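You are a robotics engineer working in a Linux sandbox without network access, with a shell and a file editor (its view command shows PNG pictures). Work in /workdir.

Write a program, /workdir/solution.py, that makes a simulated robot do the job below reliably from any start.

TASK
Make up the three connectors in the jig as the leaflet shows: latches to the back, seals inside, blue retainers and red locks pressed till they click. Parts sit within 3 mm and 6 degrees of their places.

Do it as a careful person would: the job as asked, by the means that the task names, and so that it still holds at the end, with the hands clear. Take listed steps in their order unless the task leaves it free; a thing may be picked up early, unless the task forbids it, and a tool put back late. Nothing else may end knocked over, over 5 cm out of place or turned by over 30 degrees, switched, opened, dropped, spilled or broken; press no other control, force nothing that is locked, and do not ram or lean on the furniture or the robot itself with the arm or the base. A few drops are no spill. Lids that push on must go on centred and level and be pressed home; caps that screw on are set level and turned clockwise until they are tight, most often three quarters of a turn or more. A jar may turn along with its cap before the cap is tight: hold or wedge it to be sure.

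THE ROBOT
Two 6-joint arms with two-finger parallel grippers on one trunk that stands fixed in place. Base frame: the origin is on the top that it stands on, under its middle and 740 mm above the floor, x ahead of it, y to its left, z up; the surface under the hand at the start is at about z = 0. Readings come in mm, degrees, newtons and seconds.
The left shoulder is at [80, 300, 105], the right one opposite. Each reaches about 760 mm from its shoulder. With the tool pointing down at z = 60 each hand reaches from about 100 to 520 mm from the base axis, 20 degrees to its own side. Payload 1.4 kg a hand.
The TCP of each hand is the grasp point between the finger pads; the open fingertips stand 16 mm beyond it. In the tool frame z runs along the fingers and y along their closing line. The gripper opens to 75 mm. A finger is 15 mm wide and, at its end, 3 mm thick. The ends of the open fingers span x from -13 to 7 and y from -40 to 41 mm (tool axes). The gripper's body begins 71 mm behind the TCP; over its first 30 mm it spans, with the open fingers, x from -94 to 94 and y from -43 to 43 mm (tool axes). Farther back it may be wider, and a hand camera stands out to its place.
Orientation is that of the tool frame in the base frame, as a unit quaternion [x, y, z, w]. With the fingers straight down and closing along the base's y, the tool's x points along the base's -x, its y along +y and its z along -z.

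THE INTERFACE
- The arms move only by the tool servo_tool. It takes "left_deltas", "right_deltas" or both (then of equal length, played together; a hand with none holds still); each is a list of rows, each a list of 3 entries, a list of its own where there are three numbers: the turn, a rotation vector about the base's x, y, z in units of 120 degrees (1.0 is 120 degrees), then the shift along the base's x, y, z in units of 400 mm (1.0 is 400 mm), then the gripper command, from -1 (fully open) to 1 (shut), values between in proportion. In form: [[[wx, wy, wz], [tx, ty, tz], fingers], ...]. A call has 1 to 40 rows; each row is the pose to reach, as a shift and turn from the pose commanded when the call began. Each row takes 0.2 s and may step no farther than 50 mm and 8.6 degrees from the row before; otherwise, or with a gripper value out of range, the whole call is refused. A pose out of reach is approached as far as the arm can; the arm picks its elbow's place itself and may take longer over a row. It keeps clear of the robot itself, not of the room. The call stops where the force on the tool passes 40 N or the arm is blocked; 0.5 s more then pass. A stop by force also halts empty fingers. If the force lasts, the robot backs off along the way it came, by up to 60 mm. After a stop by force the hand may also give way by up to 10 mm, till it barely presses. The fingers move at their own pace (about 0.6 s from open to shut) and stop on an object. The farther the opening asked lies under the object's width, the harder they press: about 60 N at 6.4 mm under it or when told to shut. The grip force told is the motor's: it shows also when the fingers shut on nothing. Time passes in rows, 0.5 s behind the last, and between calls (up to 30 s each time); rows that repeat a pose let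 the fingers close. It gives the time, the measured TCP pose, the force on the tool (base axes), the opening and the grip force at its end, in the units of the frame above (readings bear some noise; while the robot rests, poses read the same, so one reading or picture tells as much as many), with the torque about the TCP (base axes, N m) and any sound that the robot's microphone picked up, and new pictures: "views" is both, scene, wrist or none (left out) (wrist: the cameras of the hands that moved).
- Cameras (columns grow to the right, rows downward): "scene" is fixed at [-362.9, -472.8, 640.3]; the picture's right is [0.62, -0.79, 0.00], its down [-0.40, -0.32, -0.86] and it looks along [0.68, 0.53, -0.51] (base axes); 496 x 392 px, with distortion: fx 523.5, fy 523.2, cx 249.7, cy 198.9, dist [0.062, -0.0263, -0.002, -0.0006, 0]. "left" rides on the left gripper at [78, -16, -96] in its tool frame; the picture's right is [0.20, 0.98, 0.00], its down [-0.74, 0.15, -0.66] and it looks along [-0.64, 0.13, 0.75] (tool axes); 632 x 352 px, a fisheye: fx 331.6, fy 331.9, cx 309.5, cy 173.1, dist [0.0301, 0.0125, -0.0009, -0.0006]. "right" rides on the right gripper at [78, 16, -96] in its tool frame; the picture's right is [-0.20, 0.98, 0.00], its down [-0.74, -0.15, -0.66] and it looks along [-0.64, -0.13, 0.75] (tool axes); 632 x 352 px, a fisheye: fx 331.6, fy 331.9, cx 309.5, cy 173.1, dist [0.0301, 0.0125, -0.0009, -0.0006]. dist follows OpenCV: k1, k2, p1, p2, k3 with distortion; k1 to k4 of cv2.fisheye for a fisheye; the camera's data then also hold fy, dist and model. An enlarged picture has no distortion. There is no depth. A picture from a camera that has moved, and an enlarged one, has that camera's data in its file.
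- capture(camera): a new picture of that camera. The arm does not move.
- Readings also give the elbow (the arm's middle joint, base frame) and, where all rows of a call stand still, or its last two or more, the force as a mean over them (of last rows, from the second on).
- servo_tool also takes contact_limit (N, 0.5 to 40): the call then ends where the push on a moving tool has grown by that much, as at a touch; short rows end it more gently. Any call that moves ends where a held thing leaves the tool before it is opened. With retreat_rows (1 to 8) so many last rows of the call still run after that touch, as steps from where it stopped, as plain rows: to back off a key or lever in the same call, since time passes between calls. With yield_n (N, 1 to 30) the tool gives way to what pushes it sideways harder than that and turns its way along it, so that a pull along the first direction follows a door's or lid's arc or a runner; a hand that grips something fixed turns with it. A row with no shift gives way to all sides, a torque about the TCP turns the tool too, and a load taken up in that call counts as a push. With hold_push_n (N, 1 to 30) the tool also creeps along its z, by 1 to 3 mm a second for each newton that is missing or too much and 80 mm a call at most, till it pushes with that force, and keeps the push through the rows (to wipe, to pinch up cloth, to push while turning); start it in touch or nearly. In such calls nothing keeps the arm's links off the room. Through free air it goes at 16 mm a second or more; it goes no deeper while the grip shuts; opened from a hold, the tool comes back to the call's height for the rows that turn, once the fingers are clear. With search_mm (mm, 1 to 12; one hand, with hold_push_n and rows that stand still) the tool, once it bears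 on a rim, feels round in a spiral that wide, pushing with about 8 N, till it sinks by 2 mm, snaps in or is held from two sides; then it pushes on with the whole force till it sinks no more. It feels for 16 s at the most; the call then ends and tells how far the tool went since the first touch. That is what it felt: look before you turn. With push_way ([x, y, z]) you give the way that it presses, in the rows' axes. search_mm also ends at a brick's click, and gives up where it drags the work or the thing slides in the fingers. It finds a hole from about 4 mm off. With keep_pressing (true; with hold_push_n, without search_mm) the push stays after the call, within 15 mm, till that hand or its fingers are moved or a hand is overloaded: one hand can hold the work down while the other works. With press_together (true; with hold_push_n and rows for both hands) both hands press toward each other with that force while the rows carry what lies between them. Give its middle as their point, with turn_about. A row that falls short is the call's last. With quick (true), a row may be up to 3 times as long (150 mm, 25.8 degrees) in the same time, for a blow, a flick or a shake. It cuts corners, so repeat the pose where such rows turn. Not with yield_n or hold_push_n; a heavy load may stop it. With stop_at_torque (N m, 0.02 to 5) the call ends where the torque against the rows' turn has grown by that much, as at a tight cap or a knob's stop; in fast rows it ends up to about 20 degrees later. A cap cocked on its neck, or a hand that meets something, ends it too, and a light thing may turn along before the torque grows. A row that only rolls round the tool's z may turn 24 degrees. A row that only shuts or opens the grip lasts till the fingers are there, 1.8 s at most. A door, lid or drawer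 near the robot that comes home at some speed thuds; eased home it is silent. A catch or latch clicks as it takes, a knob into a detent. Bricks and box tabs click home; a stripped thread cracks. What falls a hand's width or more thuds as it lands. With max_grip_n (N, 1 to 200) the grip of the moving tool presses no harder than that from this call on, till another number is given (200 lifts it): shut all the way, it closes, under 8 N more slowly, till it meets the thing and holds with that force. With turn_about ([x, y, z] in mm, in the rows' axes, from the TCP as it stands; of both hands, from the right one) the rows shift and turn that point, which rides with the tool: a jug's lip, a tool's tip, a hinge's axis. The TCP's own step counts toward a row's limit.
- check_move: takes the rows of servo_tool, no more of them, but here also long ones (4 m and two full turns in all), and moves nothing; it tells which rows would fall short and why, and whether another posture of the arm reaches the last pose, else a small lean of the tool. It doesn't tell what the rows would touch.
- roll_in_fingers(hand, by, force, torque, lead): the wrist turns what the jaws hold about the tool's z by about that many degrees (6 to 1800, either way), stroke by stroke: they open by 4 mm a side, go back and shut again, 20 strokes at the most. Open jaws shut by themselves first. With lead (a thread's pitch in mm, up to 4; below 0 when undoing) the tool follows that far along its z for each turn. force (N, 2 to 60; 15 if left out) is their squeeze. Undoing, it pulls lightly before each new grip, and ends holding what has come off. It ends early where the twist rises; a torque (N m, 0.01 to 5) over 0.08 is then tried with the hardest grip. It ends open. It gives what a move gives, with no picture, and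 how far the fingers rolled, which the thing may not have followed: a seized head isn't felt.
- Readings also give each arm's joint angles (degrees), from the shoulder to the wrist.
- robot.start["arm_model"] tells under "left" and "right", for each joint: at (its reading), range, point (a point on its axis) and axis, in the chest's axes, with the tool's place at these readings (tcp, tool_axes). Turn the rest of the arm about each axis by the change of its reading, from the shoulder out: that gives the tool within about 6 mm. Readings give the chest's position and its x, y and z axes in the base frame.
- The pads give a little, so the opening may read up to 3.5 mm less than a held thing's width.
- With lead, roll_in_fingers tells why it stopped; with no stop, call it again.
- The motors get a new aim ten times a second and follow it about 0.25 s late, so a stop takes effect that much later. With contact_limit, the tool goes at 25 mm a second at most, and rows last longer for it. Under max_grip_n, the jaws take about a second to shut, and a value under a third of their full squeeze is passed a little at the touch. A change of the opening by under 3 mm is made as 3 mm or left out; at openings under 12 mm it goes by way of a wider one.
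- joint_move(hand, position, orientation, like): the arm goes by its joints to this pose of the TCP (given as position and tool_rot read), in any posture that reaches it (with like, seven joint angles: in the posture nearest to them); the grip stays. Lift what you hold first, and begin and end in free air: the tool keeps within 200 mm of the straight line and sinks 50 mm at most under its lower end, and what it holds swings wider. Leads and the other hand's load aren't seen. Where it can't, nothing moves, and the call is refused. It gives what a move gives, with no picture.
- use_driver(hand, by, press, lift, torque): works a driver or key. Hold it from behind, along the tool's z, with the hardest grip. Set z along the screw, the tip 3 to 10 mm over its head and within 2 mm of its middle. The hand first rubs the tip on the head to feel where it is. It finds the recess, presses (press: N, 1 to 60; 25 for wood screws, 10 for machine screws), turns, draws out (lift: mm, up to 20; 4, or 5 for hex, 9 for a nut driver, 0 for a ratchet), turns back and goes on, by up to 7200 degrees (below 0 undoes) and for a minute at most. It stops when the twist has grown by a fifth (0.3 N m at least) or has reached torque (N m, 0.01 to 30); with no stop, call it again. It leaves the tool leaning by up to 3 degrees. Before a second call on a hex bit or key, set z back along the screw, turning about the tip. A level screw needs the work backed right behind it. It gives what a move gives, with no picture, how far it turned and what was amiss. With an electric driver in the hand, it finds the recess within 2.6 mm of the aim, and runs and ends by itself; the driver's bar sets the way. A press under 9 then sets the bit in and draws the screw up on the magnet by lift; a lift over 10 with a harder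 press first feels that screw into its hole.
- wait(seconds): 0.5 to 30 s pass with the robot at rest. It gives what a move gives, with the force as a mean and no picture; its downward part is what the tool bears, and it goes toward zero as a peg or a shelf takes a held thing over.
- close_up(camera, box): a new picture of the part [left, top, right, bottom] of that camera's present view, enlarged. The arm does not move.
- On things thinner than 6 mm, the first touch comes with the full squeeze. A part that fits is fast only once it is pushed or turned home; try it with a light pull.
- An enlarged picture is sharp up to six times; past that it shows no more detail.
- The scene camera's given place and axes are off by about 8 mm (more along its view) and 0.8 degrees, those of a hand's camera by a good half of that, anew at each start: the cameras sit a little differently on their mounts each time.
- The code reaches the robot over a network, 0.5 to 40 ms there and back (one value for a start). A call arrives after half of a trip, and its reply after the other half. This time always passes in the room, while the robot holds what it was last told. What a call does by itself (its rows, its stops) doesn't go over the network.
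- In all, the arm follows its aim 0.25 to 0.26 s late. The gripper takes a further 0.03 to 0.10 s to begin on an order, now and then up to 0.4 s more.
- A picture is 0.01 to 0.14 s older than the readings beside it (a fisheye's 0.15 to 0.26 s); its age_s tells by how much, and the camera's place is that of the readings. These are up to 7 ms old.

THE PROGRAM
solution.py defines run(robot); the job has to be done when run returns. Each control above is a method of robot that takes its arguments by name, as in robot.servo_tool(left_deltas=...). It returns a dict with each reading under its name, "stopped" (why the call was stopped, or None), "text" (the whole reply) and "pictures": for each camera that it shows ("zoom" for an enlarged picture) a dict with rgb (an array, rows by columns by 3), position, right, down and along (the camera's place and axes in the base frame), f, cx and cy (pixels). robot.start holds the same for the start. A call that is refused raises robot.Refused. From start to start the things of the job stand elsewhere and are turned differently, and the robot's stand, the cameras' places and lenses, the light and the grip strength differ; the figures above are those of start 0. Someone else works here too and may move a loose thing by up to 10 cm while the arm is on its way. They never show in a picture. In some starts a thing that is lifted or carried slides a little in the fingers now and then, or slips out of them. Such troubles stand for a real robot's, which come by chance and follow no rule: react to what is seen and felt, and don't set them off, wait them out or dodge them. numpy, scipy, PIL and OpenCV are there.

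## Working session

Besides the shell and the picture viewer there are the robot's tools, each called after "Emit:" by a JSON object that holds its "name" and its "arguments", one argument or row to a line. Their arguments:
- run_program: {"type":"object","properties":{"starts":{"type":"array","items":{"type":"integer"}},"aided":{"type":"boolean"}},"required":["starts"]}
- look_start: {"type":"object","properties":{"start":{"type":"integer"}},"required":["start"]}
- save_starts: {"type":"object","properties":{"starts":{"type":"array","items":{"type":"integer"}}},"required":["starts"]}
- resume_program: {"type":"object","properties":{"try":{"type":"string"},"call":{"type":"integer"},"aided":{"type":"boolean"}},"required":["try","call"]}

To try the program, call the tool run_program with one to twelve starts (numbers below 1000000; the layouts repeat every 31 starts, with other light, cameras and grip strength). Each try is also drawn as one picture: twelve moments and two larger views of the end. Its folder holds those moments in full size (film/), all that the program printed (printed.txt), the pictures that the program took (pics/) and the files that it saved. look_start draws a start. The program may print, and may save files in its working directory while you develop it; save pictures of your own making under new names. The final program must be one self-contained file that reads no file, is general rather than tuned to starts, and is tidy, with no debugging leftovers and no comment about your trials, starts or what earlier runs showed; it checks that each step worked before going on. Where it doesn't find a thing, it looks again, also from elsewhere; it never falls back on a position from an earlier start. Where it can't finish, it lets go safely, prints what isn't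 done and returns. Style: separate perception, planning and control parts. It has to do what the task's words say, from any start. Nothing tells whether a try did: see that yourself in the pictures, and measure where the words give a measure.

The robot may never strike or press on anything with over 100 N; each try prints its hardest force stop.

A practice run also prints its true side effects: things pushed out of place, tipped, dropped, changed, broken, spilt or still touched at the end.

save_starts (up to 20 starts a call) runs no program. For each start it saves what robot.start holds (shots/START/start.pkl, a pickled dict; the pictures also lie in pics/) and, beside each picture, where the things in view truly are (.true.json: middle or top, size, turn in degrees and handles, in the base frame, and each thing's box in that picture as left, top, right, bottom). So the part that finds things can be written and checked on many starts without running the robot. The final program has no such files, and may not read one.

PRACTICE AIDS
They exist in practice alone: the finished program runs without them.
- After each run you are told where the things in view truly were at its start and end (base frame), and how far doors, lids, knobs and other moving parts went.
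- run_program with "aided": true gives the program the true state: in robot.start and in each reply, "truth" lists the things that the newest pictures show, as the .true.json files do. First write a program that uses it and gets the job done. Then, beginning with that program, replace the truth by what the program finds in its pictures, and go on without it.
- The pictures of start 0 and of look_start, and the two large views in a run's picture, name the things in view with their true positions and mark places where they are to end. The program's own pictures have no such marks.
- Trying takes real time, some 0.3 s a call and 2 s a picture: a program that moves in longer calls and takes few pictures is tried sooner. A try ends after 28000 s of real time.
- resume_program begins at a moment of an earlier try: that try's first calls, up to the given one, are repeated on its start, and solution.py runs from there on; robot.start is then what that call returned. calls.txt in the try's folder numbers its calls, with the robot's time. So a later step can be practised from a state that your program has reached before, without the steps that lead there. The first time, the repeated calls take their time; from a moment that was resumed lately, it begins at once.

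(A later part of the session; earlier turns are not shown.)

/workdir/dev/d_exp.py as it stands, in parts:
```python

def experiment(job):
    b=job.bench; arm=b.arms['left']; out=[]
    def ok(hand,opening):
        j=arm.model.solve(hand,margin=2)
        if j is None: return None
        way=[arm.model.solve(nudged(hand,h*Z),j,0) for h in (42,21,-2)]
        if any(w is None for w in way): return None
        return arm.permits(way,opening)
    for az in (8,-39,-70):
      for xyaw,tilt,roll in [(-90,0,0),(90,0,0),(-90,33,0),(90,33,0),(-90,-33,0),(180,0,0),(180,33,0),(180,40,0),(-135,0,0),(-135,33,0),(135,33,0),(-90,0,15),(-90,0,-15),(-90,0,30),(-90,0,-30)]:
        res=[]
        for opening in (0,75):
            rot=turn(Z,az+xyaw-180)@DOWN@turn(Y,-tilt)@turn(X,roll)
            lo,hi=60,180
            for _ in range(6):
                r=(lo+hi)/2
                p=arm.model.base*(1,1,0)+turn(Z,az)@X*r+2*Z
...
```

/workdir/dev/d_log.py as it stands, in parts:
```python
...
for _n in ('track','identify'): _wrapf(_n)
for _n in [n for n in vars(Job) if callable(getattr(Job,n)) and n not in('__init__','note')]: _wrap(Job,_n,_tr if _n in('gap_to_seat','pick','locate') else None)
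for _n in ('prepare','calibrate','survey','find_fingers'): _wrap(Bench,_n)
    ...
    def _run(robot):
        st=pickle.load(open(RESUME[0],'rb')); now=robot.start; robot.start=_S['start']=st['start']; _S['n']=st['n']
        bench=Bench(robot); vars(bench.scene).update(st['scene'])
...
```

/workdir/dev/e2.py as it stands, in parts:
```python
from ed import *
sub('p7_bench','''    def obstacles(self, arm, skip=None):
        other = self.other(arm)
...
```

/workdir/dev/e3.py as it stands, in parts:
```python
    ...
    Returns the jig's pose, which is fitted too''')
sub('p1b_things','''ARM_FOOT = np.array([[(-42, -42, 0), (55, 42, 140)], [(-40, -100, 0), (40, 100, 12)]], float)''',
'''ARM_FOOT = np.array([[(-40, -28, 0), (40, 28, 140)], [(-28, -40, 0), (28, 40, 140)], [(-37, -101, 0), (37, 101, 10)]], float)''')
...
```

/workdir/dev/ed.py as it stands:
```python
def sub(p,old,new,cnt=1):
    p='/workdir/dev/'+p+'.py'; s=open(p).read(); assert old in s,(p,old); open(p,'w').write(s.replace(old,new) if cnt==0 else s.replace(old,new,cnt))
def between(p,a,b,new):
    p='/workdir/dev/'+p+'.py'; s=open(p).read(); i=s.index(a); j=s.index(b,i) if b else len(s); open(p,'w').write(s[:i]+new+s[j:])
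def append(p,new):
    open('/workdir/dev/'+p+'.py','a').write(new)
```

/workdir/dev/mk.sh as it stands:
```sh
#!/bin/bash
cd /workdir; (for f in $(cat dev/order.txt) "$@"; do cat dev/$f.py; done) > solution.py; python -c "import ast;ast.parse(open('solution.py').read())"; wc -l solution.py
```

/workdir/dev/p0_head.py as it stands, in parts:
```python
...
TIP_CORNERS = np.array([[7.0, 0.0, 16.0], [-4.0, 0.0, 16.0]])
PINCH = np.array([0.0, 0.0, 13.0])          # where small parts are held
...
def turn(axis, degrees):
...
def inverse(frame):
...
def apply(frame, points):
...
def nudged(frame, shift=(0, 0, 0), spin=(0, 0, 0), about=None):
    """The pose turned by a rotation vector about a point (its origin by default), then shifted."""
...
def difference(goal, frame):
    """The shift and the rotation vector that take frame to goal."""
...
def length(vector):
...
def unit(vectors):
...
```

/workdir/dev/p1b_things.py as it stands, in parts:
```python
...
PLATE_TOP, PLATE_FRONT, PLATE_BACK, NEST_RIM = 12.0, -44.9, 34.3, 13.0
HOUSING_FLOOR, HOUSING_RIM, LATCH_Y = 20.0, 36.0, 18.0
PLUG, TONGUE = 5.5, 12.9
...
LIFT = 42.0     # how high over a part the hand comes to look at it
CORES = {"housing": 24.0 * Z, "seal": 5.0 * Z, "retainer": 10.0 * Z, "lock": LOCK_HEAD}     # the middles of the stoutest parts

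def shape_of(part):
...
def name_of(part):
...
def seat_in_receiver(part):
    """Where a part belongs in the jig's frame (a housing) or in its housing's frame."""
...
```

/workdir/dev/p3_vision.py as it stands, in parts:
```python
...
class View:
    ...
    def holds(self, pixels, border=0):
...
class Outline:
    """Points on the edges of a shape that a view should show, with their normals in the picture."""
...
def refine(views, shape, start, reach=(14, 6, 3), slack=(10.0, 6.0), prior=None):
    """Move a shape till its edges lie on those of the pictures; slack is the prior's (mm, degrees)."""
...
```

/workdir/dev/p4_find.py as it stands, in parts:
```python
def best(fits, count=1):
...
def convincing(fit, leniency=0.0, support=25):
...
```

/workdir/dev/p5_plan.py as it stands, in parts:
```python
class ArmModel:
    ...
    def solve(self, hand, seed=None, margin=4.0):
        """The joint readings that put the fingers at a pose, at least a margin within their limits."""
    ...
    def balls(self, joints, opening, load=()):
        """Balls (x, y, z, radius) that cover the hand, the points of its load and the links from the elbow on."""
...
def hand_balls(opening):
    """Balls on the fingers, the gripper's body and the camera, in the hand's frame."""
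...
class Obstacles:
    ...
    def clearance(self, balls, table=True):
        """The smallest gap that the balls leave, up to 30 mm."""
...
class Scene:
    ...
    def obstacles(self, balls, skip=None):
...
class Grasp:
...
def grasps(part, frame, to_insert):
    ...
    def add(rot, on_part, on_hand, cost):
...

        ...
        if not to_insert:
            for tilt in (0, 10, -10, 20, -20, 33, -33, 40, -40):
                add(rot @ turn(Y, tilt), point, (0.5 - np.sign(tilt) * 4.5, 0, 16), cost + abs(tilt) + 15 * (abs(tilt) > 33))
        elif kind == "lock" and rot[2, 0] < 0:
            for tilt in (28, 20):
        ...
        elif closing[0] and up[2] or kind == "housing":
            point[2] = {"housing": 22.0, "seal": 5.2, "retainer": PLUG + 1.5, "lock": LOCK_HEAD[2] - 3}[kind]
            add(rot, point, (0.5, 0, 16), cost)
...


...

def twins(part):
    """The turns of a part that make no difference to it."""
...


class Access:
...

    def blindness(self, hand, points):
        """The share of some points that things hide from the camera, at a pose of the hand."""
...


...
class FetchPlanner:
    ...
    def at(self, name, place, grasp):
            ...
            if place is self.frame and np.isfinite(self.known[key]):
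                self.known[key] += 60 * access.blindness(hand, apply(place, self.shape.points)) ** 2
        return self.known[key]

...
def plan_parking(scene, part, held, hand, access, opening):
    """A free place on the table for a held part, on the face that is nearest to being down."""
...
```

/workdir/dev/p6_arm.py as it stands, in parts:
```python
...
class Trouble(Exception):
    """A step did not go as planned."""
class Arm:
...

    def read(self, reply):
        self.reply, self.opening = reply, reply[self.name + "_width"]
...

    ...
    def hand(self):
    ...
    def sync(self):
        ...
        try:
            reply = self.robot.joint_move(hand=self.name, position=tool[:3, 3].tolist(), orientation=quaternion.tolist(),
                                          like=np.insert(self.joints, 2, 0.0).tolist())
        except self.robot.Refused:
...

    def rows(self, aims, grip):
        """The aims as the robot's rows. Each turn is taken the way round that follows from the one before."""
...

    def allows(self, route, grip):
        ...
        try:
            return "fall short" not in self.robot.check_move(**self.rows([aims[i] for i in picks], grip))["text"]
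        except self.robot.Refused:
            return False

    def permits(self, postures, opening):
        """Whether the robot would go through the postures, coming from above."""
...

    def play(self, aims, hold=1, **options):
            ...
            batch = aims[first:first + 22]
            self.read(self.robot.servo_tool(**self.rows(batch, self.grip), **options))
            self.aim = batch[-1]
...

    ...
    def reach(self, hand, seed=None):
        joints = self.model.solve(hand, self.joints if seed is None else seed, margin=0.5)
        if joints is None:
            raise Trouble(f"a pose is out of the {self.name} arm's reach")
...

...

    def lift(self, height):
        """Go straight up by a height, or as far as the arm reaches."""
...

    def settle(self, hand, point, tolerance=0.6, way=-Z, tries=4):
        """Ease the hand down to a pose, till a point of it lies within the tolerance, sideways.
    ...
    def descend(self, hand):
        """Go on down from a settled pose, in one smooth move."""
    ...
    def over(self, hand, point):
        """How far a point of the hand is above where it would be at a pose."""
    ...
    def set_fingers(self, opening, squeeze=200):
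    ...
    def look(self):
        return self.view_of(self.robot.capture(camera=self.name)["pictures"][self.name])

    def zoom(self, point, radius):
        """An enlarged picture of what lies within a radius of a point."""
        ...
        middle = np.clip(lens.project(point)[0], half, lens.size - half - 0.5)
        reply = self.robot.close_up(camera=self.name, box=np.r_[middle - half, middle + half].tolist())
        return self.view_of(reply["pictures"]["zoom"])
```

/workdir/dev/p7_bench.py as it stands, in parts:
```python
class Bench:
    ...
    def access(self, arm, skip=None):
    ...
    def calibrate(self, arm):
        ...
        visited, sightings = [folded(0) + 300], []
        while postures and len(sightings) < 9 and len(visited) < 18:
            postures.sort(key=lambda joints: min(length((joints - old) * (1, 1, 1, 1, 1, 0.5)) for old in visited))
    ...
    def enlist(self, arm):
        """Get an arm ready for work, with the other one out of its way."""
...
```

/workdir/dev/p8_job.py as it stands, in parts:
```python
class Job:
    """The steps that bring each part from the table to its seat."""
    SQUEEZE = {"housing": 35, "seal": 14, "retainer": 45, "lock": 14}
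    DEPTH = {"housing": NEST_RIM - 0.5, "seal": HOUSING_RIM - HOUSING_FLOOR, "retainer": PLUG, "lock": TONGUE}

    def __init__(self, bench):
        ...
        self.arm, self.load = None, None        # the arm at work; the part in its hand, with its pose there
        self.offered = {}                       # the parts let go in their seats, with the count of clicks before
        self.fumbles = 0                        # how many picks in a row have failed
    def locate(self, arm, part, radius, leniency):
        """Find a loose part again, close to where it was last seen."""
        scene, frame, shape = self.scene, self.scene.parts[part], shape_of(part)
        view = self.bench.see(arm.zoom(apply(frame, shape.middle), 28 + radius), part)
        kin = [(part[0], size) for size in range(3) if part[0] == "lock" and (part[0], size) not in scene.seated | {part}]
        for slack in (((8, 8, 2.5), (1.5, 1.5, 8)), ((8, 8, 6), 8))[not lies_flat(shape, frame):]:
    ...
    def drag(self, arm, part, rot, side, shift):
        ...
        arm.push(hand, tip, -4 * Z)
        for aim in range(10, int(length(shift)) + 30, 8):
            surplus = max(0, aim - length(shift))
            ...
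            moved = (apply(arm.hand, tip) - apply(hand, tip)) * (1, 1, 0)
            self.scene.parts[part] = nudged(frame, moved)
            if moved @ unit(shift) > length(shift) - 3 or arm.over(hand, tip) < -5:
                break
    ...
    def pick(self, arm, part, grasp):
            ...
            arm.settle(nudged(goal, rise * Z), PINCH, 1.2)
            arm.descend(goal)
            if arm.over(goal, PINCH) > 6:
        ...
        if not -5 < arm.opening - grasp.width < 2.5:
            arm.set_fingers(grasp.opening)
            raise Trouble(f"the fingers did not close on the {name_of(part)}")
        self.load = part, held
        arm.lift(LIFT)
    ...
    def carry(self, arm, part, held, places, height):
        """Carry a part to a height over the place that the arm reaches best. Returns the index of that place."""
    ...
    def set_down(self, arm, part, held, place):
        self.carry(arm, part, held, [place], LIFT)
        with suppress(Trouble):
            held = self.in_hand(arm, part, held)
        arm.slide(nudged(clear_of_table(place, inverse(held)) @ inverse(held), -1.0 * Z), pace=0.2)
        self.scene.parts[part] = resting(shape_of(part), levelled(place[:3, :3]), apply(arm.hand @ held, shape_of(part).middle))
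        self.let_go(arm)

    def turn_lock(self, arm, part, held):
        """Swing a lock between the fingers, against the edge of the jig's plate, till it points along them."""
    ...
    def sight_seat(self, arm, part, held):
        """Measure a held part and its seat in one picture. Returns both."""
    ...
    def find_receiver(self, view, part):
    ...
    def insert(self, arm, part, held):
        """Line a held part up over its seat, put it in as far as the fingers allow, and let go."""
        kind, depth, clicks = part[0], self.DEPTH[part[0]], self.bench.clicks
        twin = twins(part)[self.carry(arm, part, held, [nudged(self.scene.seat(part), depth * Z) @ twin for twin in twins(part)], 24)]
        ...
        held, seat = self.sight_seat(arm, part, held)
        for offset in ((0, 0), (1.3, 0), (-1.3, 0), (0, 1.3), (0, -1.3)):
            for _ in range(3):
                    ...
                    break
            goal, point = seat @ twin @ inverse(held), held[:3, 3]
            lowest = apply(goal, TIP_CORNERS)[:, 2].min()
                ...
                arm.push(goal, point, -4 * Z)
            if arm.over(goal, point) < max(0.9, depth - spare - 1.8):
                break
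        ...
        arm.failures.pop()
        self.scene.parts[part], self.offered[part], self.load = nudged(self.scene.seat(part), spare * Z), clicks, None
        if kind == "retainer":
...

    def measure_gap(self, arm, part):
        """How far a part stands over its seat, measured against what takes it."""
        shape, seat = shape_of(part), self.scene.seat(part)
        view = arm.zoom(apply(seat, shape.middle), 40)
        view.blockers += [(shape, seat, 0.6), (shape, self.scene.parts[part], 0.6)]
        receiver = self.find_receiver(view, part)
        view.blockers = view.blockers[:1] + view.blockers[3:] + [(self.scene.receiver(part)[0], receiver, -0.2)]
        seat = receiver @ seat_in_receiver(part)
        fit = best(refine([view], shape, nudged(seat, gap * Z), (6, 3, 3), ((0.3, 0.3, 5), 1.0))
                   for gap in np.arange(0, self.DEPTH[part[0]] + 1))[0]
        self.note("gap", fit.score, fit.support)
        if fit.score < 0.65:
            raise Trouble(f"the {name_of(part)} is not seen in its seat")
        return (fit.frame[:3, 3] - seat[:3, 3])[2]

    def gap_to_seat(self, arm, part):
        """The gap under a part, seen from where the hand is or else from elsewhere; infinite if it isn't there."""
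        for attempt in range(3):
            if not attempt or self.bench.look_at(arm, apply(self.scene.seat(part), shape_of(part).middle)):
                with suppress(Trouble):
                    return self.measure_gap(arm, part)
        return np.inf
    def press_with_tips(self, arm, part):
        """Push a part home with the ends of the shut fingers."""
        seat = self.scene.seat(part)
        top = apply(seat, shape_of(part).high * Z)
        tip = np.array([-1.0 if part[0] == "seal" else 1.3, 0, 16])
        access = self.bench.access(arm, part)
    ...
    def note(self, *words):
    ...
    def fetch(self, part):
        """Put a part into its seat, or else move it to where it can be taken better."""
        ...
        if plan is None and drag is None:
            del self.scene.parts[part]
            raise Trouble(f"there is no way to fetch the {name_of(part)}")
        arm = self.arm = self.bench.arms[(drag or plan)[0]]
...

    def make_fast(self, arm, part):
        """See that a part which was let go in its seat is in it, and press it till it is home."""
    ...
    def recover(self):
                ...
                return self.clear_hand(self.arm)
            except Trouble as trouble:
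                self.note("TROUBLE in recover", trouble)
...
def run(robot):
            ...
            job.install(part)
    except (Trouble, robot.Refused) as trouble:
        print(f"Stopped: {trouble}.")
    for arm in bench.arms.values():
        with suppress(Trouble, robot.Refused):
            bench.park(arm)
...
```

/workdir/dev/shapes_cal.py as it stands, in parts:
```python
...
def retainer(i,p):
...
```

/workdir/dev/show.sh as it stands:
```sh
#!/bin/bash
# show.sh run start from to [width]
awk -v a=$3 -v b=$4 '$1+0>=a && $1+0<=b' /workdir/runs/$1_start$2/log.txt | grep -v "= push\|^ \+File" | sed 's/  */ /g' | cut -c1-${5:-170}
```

Emit:
{"name": "resume_program", "arguments": {
  "try": "028_start18",
  "call": 201,
  "aided": true
}}

```text
start 18: the program ran to its end; ended at 330 s after 73 calls; force stops 0; side effects: none; picture: runs/029_start18/film.png
truly, at the start (base frame, mm): small connector housing middle [414.0, 391.0, 18.0], turned 163.0 degrees; small wire seal middle [95.0, 447.0, 5.0], turned 19.0 degrees; medium connector housing middle [163.0, 389.0, 18.0], turned 46.0 degrees; medium wire seal middle [384.0, -11.0, 5.0], turned 174.0 degrees; large connector housing middle [331.0, 427.0, 18.0], turned 38.0 degrees; large wire seal middle [144.0, 235.0, 5.0], turned 32.0 degrees; small retainer middle [311.0, 57.0, 7.0], turned 29.0 degrees; small latch lock middle [220.0, 92.0, 5.0], turned -81.0 degrees; medium retainer middle [291.0, -43.0, 7.0], turned 23.0 degrees; medium latch lock middle [65.0, 119.0, 5.0], turned -67.0 degrees; large retainer middle [354.0, 299.0, 7.0], turned -57.0 degrees; large latch lock middle [154.0, 108.0, 5.0], turned -102.0 degrees; yellow wire reel middle [315.0, -358.0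, 23.0], turned 180.0 degrees; brake hub middle [308.0, -275.0, 9.0], turned -180.0 degrees; brake hub middle [371.0, -412.0, 9.0], turned -180.0 degrees; leaflet middle [568.0, 288.0, 133.0], turned -90.0 degrees
truly, at the end (base frame, mm): small connector housing middle [282.0, 330.0, 31.0], turned -90.0 degrees; small wire seal middle [95.0, 447.0, 5.0], turned 19.0 degrees; medium connector housing middle [282.0, 255.0, 31.0], turned -90.0 degrees; medium wire seal middle [384.0, -11.0, 5.0], turned 174.0 degrees; large connector housing middle [282.0, 170.0, 31.0], turned -90.0 degrees; large wire seal middle [275.0, 169.0, 38.0], turned 90.0 degrees; small retainer middle [311.0, 57.0, 7.0], turned 29.0 degrees; small latch lock middle [220.0, 92.0, 5.0], turned -81.0 degrees; medium retainer middle [291.0, -43.0, 7.0], turned 23.0 degrees; medium latch lock middle [65.0, 119.0, 5.0], turned -67.0 degrees; large retainer middle [354.0, 299.0, 7.0], turned -57.0 degrees; large latch lock middle [154.0, 108.0, 5.0], turned -102.0 degrees; white wire reel middle [226.0, -364.0, 23.0], turned -180.0 degrees; blue wire reel middle [226.0, -275.0, 23.0], turned -180.0 degrees; yellow wire reel middle [315.0, -358.0, 23.0], turned 180.0 degrees; brake hub middle [308.0, -275.0, 9.0], turned -180.0 degrees
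```

```bash
cd /workdir; dev/show.sh 029 18 225 280 190 | grep "= \|in_hand\|locate <\|gap"
```

```text
 234 267.3 = set_fingers P [281.5 332.2 76. ] F [-1.22, 0.57, -2.54] w 51.2 0.1
 237 271.4 < locate <[141.5 235.8 1.2] yaw31.4 z[0.02 0.01 1. ]> ([144.0, 235.0, 5.0], 32.0, 0) hand z [-0.16 -0.09 -0.98]
 238 274.1 = settle [-0.34 -0.08 0.12] [-0.05 0. 0.04] P [144.2 224.4 20.7] F [0.5, 0.9, 2.1] w 51.2 0.2
 239 275.6 = descend [ 0.23 -0.09 -0.24] [-0.03 0.02 0.29] P [144.7 224.4 7.2] F [2.0, -0.3, 0.4] w 51.2 0.0
 240 275.6 < locate <[141.8 236.2 1.2] yaw31.5 z[0.02 0.01 1. ]> ([144.0, 235.0, 5.0], 32.0, 0) hand z [-0.17 -0.1 -0.98]
 241 280.5 = set_fingers P [143.5 225.6 6.8] F [-0.05, 0.39, 1.96] w 14.3 12.3
 242 282.7 = lift P [143.1 225.8 48.7] F [-0.2, 0.7, -2.3] w 14.3 12.2
 243 282.7 < in_hand <[-5.6 0.2 18.2] yaw179.8 z[ 0.18 -0.01 -0.98]> ([149.0, 227.0, 46.0], 32.0, 0) hand z [-0.17 -0.09 -0.98]
 246 286.3 < in_hand <[-5.6 0. 19.2] yaw179.9 z[ 0.18 0.01 -0.98]> ([233.0, 30.0, 44.0], 31.0, 1) hand z [-0.15 -0.1 -0.98]
 247 288.6 = slide [-0.98 -0.78 2.7 ] [-0.41 0.41 -0.03] P [226.3 23. 8.8] F [0.4, 1.7, 2.6] w 14.3 12.4
 248 290.1 = set_fingers P [226. 23. 8.6] F [0.2, 1.27, 1.85] w 26.5 0.0
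 249 292.1 = lift P [225. 23. 45.1] F [1.1, 0.6, -0.9] w 26.5 0.0
 250 293.7 = set_fingers P [225.2 22.6 46.3] F [1.56, -0.23, -1.97] w 53.3 0.0
 253 298.1 < locate <[229.9 25.3 2.5] yaw31.0 z[0.01 0.01 1. ]> ([233.0, 27.0, 5.0], 32.0, 0) hand z [ 0. -0.01 -1. ]
 255 303.4 = settle [0.7 0.01 0.2 ] [-0.17 -0.08 -0.19] P [231. 24.9 22.2] F [0.5, 1.2, 2.8] w 53.3 0.1
 256 304.9 = descend [-0.09 -0.83 -0.76] [-0.17 -0.08 -0.19] P [230.2 24.1 9.9] F [0.8, 0.2, 1.7] w 53.3 0.0
 257 304.9 < locate <[229.9 24.7 2.3] yaw31.1 z[0.01 0.02 1. ]> ([233.0, 27.0, 5.0], 32.0, 0) hand z [-0.01 -0.02 -1. ]
 258 308.2 = set_fingers P [229.8 24.5 9.3] F [-0.25, 1.6, 1.46] w 38.0 11.6
 259 310.4 = lift P [230. 25.3 49.3] F [0.3, 1.3, -2.6] w 38.0 11.7
 260 310.4 < in_hand <[-0.3 0.1 21.4] yaw90.6 z[-0.01 0.01 -1. ]> ([233.0, 27.0, 44.0], 32.0, 1) hand z [-0.02 -0.01 -1. ]
 263 314.4 < in_hand <[-0.5 0.1 21.5] yaw90.8 z[-0. 0.02 -1. ]> ([271.0, 170.0, 78.0], 90.0, 1) hand z [ 0. 0.02 -1. ]
 265 319.6 = settle [ 0.35 -0.02 0.11] [ 0.02 0.03 -0.07] P [273.4 170.9 64.7] F [0.5, 1.0, 2.4] w 38.0 11.8
 266 319.6 < in_hand <[-0.5 0.1 21.6] yaw90.9 z[-0. 0.02 -1. ]> ([274.0, 172.0, 63.0], 91.0, 1) hand z [ 0. 0.01 -1. ]
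 267 322.2 = settle [-0.34 -0. -0.19] [ 0.14 -0.08 -0.15] P [272.2 169.1 64.2] F [0.2, 1.5, 1.6] w 38.0 11.7
 268 322.2 < in_hand <[-0.5 0.1 21.5] yaw91.0 z[-0. 0.02 -1. ]> ([273.0, 170.0, 62.0], 91.0, 1) hand z [ 0. 0.02 -1. ]
 269 324.1 = descend [ 0.43 -0.16 2.22] [-0.13 -0.34 -0.05] P [273. 168.3 54.3] F [-0.9, 1.6, 3.8] w 38.0 11.7
 272 327.9 = set_fingers P [273.1 168. 53.5] F [1.46, 0.17, 1.41] w 49.9 0.1
 273 329.9 = lift P [271.9 168.3 89.3] F [0.5, 1.6, -2.6] w 49.9 0.0
 273 329.9 > gap_to_seat left (seal, 2)
 273 329.9 > measure_gap left (seal, 2)
 274 329.9 # gap 0.95 83.84
 274 329.9 < measure_gap -0.04
 274 329.9 < gap_to_seat -0.04
```

```bash
cd /workdir/dev; python - <<'E'
from ed import *
# --- planning
sub('p5_plan','''            for tilt in (0, 10, -10, 20, -20, 33, -33, 40, -40):
                add(rot @ turn(Y, tilt), point, (0.5 - np.sign(tilt) * 4.5, 0, 16), cost + abs(tilt) + 15 * (abs(tilt) > 33))
''','''            for tilt, shift in [(tilt, 0) for tilt in (0, 10, -10, 20, -20, 33, -33, 40, -40)] + [(0, 5), (-10, 9)]:
                add(rot @ turn(Y, tilt), point + shift * rot[:, 0], (0.5 - np.sign(tilt) * 4.5, 0, 16),
                    cost + abs(tilt) + 15 * (abs(tilt) > 33) + 2 * shift)
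''')
sub('p5_plan','"seal": 5.2,','"seal": 5.9,')
sub('p5_plan','''    def blindness(self, hand, points):''','''    def closes(self, hand, grasp):
        """Whether the fingers meet nothing on their way to the part."""
        sweep = (hand_balls(round(opening)) for opening in np.arange(grasp.width, grasp.opening, 8))
        return all(self.obstacles.clearance(np.c_[apply(hand, balls[:, :3]), balls[:, 3]], table=False) > 0 for balls in sweep)

    def blindness(self, hand, points):''')
sub('p5_plan','''                self.known[key] += 60 * access.blindness(hand, apply(place, self.shape.points)) ** 2
''','''                blindness = access.blindness(hand, apply(place, self.shape.points))
                self.known[key] += 60 * blindness ** 2 if access.closes(hand, grasp) else np.inf
''')
sub('p5_plan','''def twins(part):''','''def entry(part, held):
    """How deep a held part goes into its seat before the fingertips meet the housing or its retainer."""
    beyond_fingers = apply(inverse(held), TIP_CORNERS)[:, 2].min()
    return min(DEPTHS[part[0]], beyond_fingers - (9.5 if part[0] == "lock" else 0.3))


def twins(part):''')
sub('p1b_things','''CORES = {''','''DEPTHS = {"housing": NEST_RIM - 0.5, "seal": HOUSING_RIM - HOUSING_FLOOR, "retainer": PLUG, "lock": TONGUE}      # of the seats
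CORES = {''')
# --- arm
between('p6_arm','''    def read(self, reply):''','''    def read(self, reply):''','''    def ask(self, control, **arguments):
        try:
            return getattr(self.robot, control)(**arguments)
        except self.robot.Refused as refusal:
            raise Trouble(f"{control} was refused: {refusal}") from None

''')
between('p6_arm','''        try:
            reply = self.robot.joint_move''','''    def rows(''','''        with suppress(Trouble):
            reply = self.ask("joint_move", hand=self.name, position=tool[:3, 3].tolist(), orientation=quaternion.tolist(),
                             like=np.insert(self.joints, 2, 0.0).tolist())
            self.aim, self.synced = self.joints, True
            self.read(reply)

''')
between('p6_arm','''        try:
            return "fall short"''','''    def permits(''','''        with suppress(Trouble):
            return "fall short" not in self.ask("check_move", **self.rows([aims[i] for i in picks], grip))["text"]
        return False

''')
sub('p6_arm','self.read(self.robot.servo_tool(**self.rows(batch, self.grip), **options))','self.read(self.ask("servo_tool", **self.rows(batch, self.grip), **options))')
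sub('p6_arm','self.robot.capture(camera=self.name)','self.ask("capture", camera=self.name)')
sub('p6_arm','self.robot.close_up(camera=self.name,','self.ask("close_up", camera=self.name,')
between('p6_arm','''    def lift(self, height):''','''            if joints is None:''','''    def lift(self, height, lean=0.0):
        """Go up by a height, or as far as the arm reaches; with a lean, also away from the arm's foot."""
        start, path = self.hand, [self.joints]
        way = Z + lean * unit((start[:3, 3] - self.model.base) * (1, 1, 0))
        for rise in np.linspace(0, height, 2 + int(height / 8))[1:]:
            joints = self.model.solve(nudged(start, rise * way), path[-1], margin=0.5)
''')
sub('p7_bench','len(visited) < 18','len(visited) < 30')
# --- job
sub('p8_job','''    DEPTH = {"housing": NEST_RIM - 0.5, "seal": HOUSING_RIM - HOUSING_FLOOR, "retainer": PLUG, "lock": TONGUE}
''','''    ATTEMPTS = 24
''')
sub('p8_job','self.DEPTH[','DEPTHS[',0)
sub('p8_job','# the parts let go in their seats, with the count of clicks before','# the parts brought to their seats: by which arm, after how many clicks')
sub('p8_job','''        """Find a loose part again, close to where it was last seen."""''','''        """Find a loose part again, close to where it was last seen. While other things hide it, it is taken to be there."""''')
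sub('p8_job','''        kin = [(part[0], size)''','''        if Outline(view, shape, frame).weight.sum() < 10:
            return frame
        kin = [(part[0], size)''')
sub('p8_job','''        for aim in range(10, int(length(shift)) + 30, 8):''','''        del self.scene.parts[part]
        for aim in range(10, int(length(shift)) + 30, 8):''')
sub('p8_job','''            self.scene.parts[part] = nudged(frame, moved)
''','')
sub('p8_job','''            arm.set_fingers(grasp.opening)
            raise''','''            arm.set_fingers(grasp.opening)
            del self.scene.parts[part]
            raise''')
between('p8_job','''        kind, depth, clicks = part[0]''','''        for offset in''','''        kind, depth, clicks = part[0], DEPTHS[part[0]], self.bench.clicks
        if entry(part, held) < 3:
            raise Trouble(f"the {name_of(part)} sits too deep between the fingers")
        self.offered[part] = arm, clicks
        twin = twins(part)[self.carry(arm, part, held, [nudged(self.scene.seat(part), depth * Z) @ twin for twin in twins(part)], 24)]
        arm.failures.append(nudged(self.scene.seat(part) @ twin @ inverse(held), 19 * Z))
        held, seat = self.sight_seat(arm, part, held)
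''')
between('p8_job','''            goal, point = seat @ twin''','''            arm.descend(goal)''','''            goal, point, spare = seat @ twin @ inverse(held), held[:3, 3], depth - entry(part, held)
            goal = nudged(goal, spare * Z + goal[:3, :2] @ offset)
''')
sub('p8_job','if arm.over(goal, point) < max(0.9, depth - spare - 1.8):','if arm.over(goal, point) < np.clip(entry(part, held) - 1.8, 1.2, 3):')
sub('p8_job','self.scene.parts[part], self.offered[part], self.load = nudged(self.scene.seat(part), spare * Z), clicks, None','self.scene.parts[part], self.load = nudged(self.scene.seat(part), spare * Z), None')
between('p8_job','''    def measure_gap''','''    def gap_to_seat''','''    def measure_gap(self, arm, part):
        """How far a part, level or cocked, stands over its seat, measured against what takes it."""
        shape, seat = shape_of(part), self.scene.seat(part)
        view = arm.zoom(apply(seat, shape.middle), 40)
        view.blockers += [(shape, seat, 0.6), (shape, self.scene.parts.get(part, seat), 0.6)]
        receiver = self.find_receiver(view, part)
        view.blockers = view.blockers[:1] + view.blockers[3:] + [(self.scene.receiver(part)[0], receiver, -0.2)]
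        seat = receiver @ seat_in_receiver(part)
        level = [nudged(seat, gap * Z) for gap in np.arange(0, DEPTHS[part[0]] + 1)]
        fit = best(refine([view], shape, start, (6, 3, 3), ((0.3, 0.3, 5), 1.0)) for start in level)[0]
        self.note("gap", fit.score, fit.support)
        if fit.score < 0.65:
            fit = best(refine([view], shape, nudged(start, spin=tilt * start[:3, 0], about=apply(start, shape.middle)),
                              (10, 6, 3, 3), ((1, 1, 5), (8, 5, 2))) for start in level[::2] for tilt in (-16, 0, 16))[0]
            self.note("cocked", fit)
            if not convincing(fit, 0.05):
                raise Trouble(f"the {name_of(part)} is not seen in its seat")
        self.scene.parts[part] = self.scene.seat(part) @ inverse(seat) @ fit.frame
        return (apply(fit.frame, shape.middle) - apply(seat, shape.middle))[2]

''')
between('p8_job','''        """Push a part home with the ends''','''        tip = np.array([-1.0''','''        """Push a part home with the ends of the shut fingers; a cocked one on its high side."""
        seat = self.scene.seat(part)
        top = apply(seat, shape_of(part).high * Z) - 9 * self.scene.parts.get(part, seat)[:3, 2] * (1, 1, 0)
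''')
between('p8_job','''    def make_fast''','''STEPS =''','''    def make_fast(self, part):
        """Press a part that was brought to its seat till it is home. Tells whether it is in its seat at all."""
        (arm, clicks), seat = self.offered[part], self.scene.seat(part)
        if length(self.scene.parts.get(part, seat)[:3, 3] - seat[:3, 3]) > 30:
            return False
        self.arm = arm
        self.bench.enlist(arm)
        for attempt in range(4):
            gap, clicked = self.gap_to_seat(arm, part), self.bench.clicks > clicks
            if gap > DEPTHS[part[0]] - 1 and not clicked:
                self.scene.parts.pop(part, None)
                return False
            if clicked and (gap < 1.5 or attempt) if part[0] in ("retainer", "lock") else gap < 1.3:
                self.scene.parts[part] = seat
                self.scene.seated.add(part)
                return True
            self.press_with_tips(arm, part)
        raise Trouble(f"the {name_of(part)} does not go home")

    def clear_hand(self, arm, lean):
        """Get the hand up into free air, and put down what it still holds."""
        if self.load is None and arm.grip == 1 and arm.opening > 6:
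            arm.set_fingers(arm.opening + 12)
        if apply(arm.hand, PINCH)[2] < 90:
            arm.lift(30, lean)
        if self.load is not None:
            part, held = self.load
            self.scene.parts.pop(part, None)
            arm.set_fingers(0, self.SQUEEZE[part[0]])
            if arm.opening > 6:
                plan = plan_parking(self.scene, part, held, arm.hand, self.bench.access(arm, part), arm.opening)
                if plan is None:
                    raise Trouble(f"there is no free place for the {name_of(part)}")
                self.set_down(arm, part, held, *plan)
            self.load = None
        arm.set_fingers(50)

    def recover(self):
        """After a mishap: leave the arm at work empty and in free air."""
        for lean in (0, 0.3, 0.8) if self.arm else ():
            try:
                return self.clear_hand(self.arm, lean)
            except Trouble as trouble:
                self.note("TROUBLE in recover", trouble)
        if self.arm:
            self.load = None
            with suppress(Trouble):
                self.arm.set_fingers(60)

    def install(self, part):
        """Bring a part to its seat and make it fast, beginning anew after any mishap."""
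        last = "it does not stay in its seat"
        for _ in range(self.ATTEMPTS):
            try:
                if part in self.offered and self.make_fast(part):
                    return
                self.fetch(part)
            except Trouble as trouble:
                self.note("TROUBLE", trouble)
                last = trouble
                self.recover()
        raise Trouble(f"the {name_of(part)} could not be fitted: {last}")


''')
sub('p8_job','except (Trouble, robot.Refused) as trouble:','except Trouble as trouble:')
sub('p8_job','with suppress(Trouble, robot.Refused):','with suppress(Trouble):')
sub('d_log',"_tr if _n in('gap_to_seat','pick','locate')","_tr if _n in('gap_to_seat','pick')")
open('d_exp.py','w').write('''
def experiment(job):
    arm=job.bench.arms['left']; arm.read(_S['now']); arm.aim=arm.joints; arm.synced=False; arm.grip=1-50/37.5
    part=('seal',2); job.arm=arm; job.offered[part]=arm,job.bench.clicks; job.scene.parts[part]=nudged(job.scene.seat(part),12*Z)
    job.install(part)
''')
sub('d_log',"now=robot.start;","_S['now']=robot.start;")
E
cd ..; dev/mk.sh d_res d_exp d_log; cat dev/d_res.py
```

```text
2169 solution.py
RESUME=('/workdir/runs/028_start18/state_201.pkl',1)
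```

Emit:
{"name": "resume_program", "arguments": {
  "try": "028_start18",
  "call": 277,
  "aided": true
}}

```text
start 18: the program ran to its end; ended at 341 s after 1 calls; force stops 0; side effects: none; picture: runs/030_start18/film.png
truly, at the start (base frame, mm): small connector housing middle [414.0, 391.0, 18.0], turned 163.0 degrees; small wire seal middle [95.0, 447.0, 5.0], turned 19.0 degrees; medium connector housing middle [163.0, 389.0, 18.0], turned 46.0 degrees; medium wire seal middle [384.0, -11.0, 5.0], turned 174.0 degrees; large connector housing middle [331.0, 427.0, 18.0], turned 38.0 degrees; large wire seal middle [144.0, 235.0, 5.0], turned 32.0 degrees; small retainer middle [311.0, 57.0, 7.0], turned 29.0 degrees; small latch lock middle [220.0, 92.0, 5.0], turned -81.0 degrees; medium retainer middle [291.0, -43.0, 7.0], turned 23.0 degrees; medium latch lock middle [65.0, 119.0, 5.0], turned -67.0 degrees; large retainer middle [354.0, 299.0, 7.0], turned -57.0 degrees; large latch lock middle [154.0, 108.0, 5.0], turned -102.0 degrees; yellow wire reel middle [315.0, -358.0, 23.0], turned 180.0 degrees; brake hub middle [308.0, -275.0, 9.0], turned -180.0 degrees; brake hub middle [371.0, -412.0, 9.0], turned -180.0 degrees; leaflet middle [568.0, 288.0, 133.0], turned -90.0 degrees
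truly, at the end (base frame, mm): small connector housing middle [282.0, 330.0, 31.0], turned -90.0 degrees; small wire seal middle [95.0, 447.0, 5.0], turned 19.0 degrees; medium connector housing middle [282.0, 255.0, 31.0], turned -90.0 degrees; medium wire seal middle [384.0, -11.0, 5.0], turned 174.0 degrees; large connector housing middle [282.0, 170.0, 31.0], turned -90.0 degrees; large wire seal middle [275.0, 170.0, 38.0], turned 90.0 degrees; small retainer middle [311.0, 57.0, 7.0], turned 29.0 degrees; small latch lock middle [220.0, 92.0, 5.0], turned -81.0 degrees; medium retainer middle [291.0, -43.0, 7.0], turned 23.0 degrees; medium latch lock middle [65.0, 119.0, 5.0], turned -67.0 degrees; large retainer middle [354.0, 299.0, 7.0], turned -57.0 degrees; large latch lock middle [154.0, 108.0, 5.0], turned -102.0 degrees; white wire reel middle [226.0, -364.0, 23.0], turned -180.0 degrees; blue wire reel middle [226.0, -275.0, 23.0], turned -180.0 degrees; yellow wire reel middle [315.0, -358.0, 23.0], turned 180.0 degrees; brake hub middle [308.0, -275.0, 9.0], turned -180.0 degrees
```

```bash
cd /workdir; cat > dev/d_exp.py <<'E'

def experiment(job):
    let_go=Job.let_go; state={'n':0,'off':0}
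    def sloppy(self,arm):
        if state['n'] and self.load is None:
            state['n']=0
            arm.lift(12); h=arm.hand
            held=state['held']; seat=state['seat']
            goal=nudged(seat@inverse(held),(16+0.3)*Z+seat[:3,1]*state['off'])
            arm.settle(nudged(goal,6*Z),held[:3,3],0.4); arm.descend(goal)
        return let_go(self,arm)
    Job.let_go=sloppy
    sight=Job.sight_seat
    def s2(self,arm,part,held):
        held,seat=sight(self,arm,part,held)
        tw=min(twins(part),key=lambda t:length(difference(seat@t,arm.hand@held)[1]))
        state['held'],state['seat']=held,seat@tw
        return held,seat
    Job.sight_seat=s2
    for size,off in ((2,1.3),(1,-1.6),(0,2.2)):
        state['n'],state['off']=1,off
        job.install(('seal',size))
E
dev/mk.sh d_res d_exp d_log
```

```text
2186 solution.py
```

Emit:
{"name": "resume_program", "arguments": {
  "try": "028_start18",
  "call": 201,
  "aided": true
}}

```text
start 18: the program ran to its end; ended at 3893 s after 2758 calls; force stops 0; side effects: none; picture: runs/031_start18/film.png
truly, at the start (base frame, mm): small connector housing middle [414.0, 391.0, 18.0], turned 163.0 degrees; small wire seal middle [95.0, 447.0, 5.0], turned 19.0 degrees; medium connector housing middle [163.0, 389.0, 18.0], turned 46.0 degrees; medium wire seal middle [384.0, -11.0, 5.0], turned 174.0 degrees; large connector housing middle [331.0, 427.0, 18.0], turned 38.0 degrees; large wire seal middle [144.0, 235.0, 5.0], turned 32.0 degrees; small retainer middle [311.0, 57.0, 7.0], turned 29.0 degrees; small latch lock middle [220.0, 92.0, 5.0], turned -81.0 degrees; medium retainer middle [291.0, -43.0, 7.0], turned 23.0 degrees; medium latch lock middle [65.0,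 119.0, 5.0], turned -67.0 degrees; large retainer middle [354.0, 299.0, 7.0], turned -57.0 degrees; large latch lock middle [154.0, 108.0, 5.0], turned -102.0 degrees; yellow wire reel middle [315.0, -358.0, 23.0], turned 180.0 degrees; brake hub middle [308.0, -275.0, 9.0], turned -180.0 degrees; brake hub middle [371.0, -412.0, 9.0], turned -180.0 degrees; leaflet middle [568.0, 288.0, 133.0], turned -90.0 degrees
truly, at the end (base frame, mm): small connector housing middle [282.0, 330.0, 31.0], turned -90.0 degrees; small wire seal middle [95.0, 447.0, 5.0], turned 19.0 degrees; medium connector housing middle [282.0, 255.0, 31.0], turned -90.0 degrees; medium wire seal middle [384.0, -11.0, 5.0], turned 174.0 degrees; large connector housing middle [283.0, 167.0, 36.0], turned -91.0 degrees; large wire seal middle [278.0, 165.0, 45.0], turned 90.0 degrees; small retainer middle [311.0, 57.0, 7.0], turned 29.0 degrees; small latch lock middle [220.0, 92.0, 5.0], turned -81.0 degrees; medium retainer middle [291.0, -43.0, 7.0], turned 23.0 degrees; medium latch lock middle [65.0, 119.0, 5.0], turned -67.0 degrees; large retainer middle [354.0, 299.0, 7.0], turned -57.0 degrees; large latch lock middle [154.0, 108.0, 5.0], turned -102.0 degrees; leaflet middle [568.0, 288.0, 133.0], turned -90.0 degrees; blue wire reel middle [226.0, -275.0, 23.0], turned -180.0 degrees
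<run_path>.Trouble: the large seal could not be fitted: there is less room at the large seal than it seemed
```

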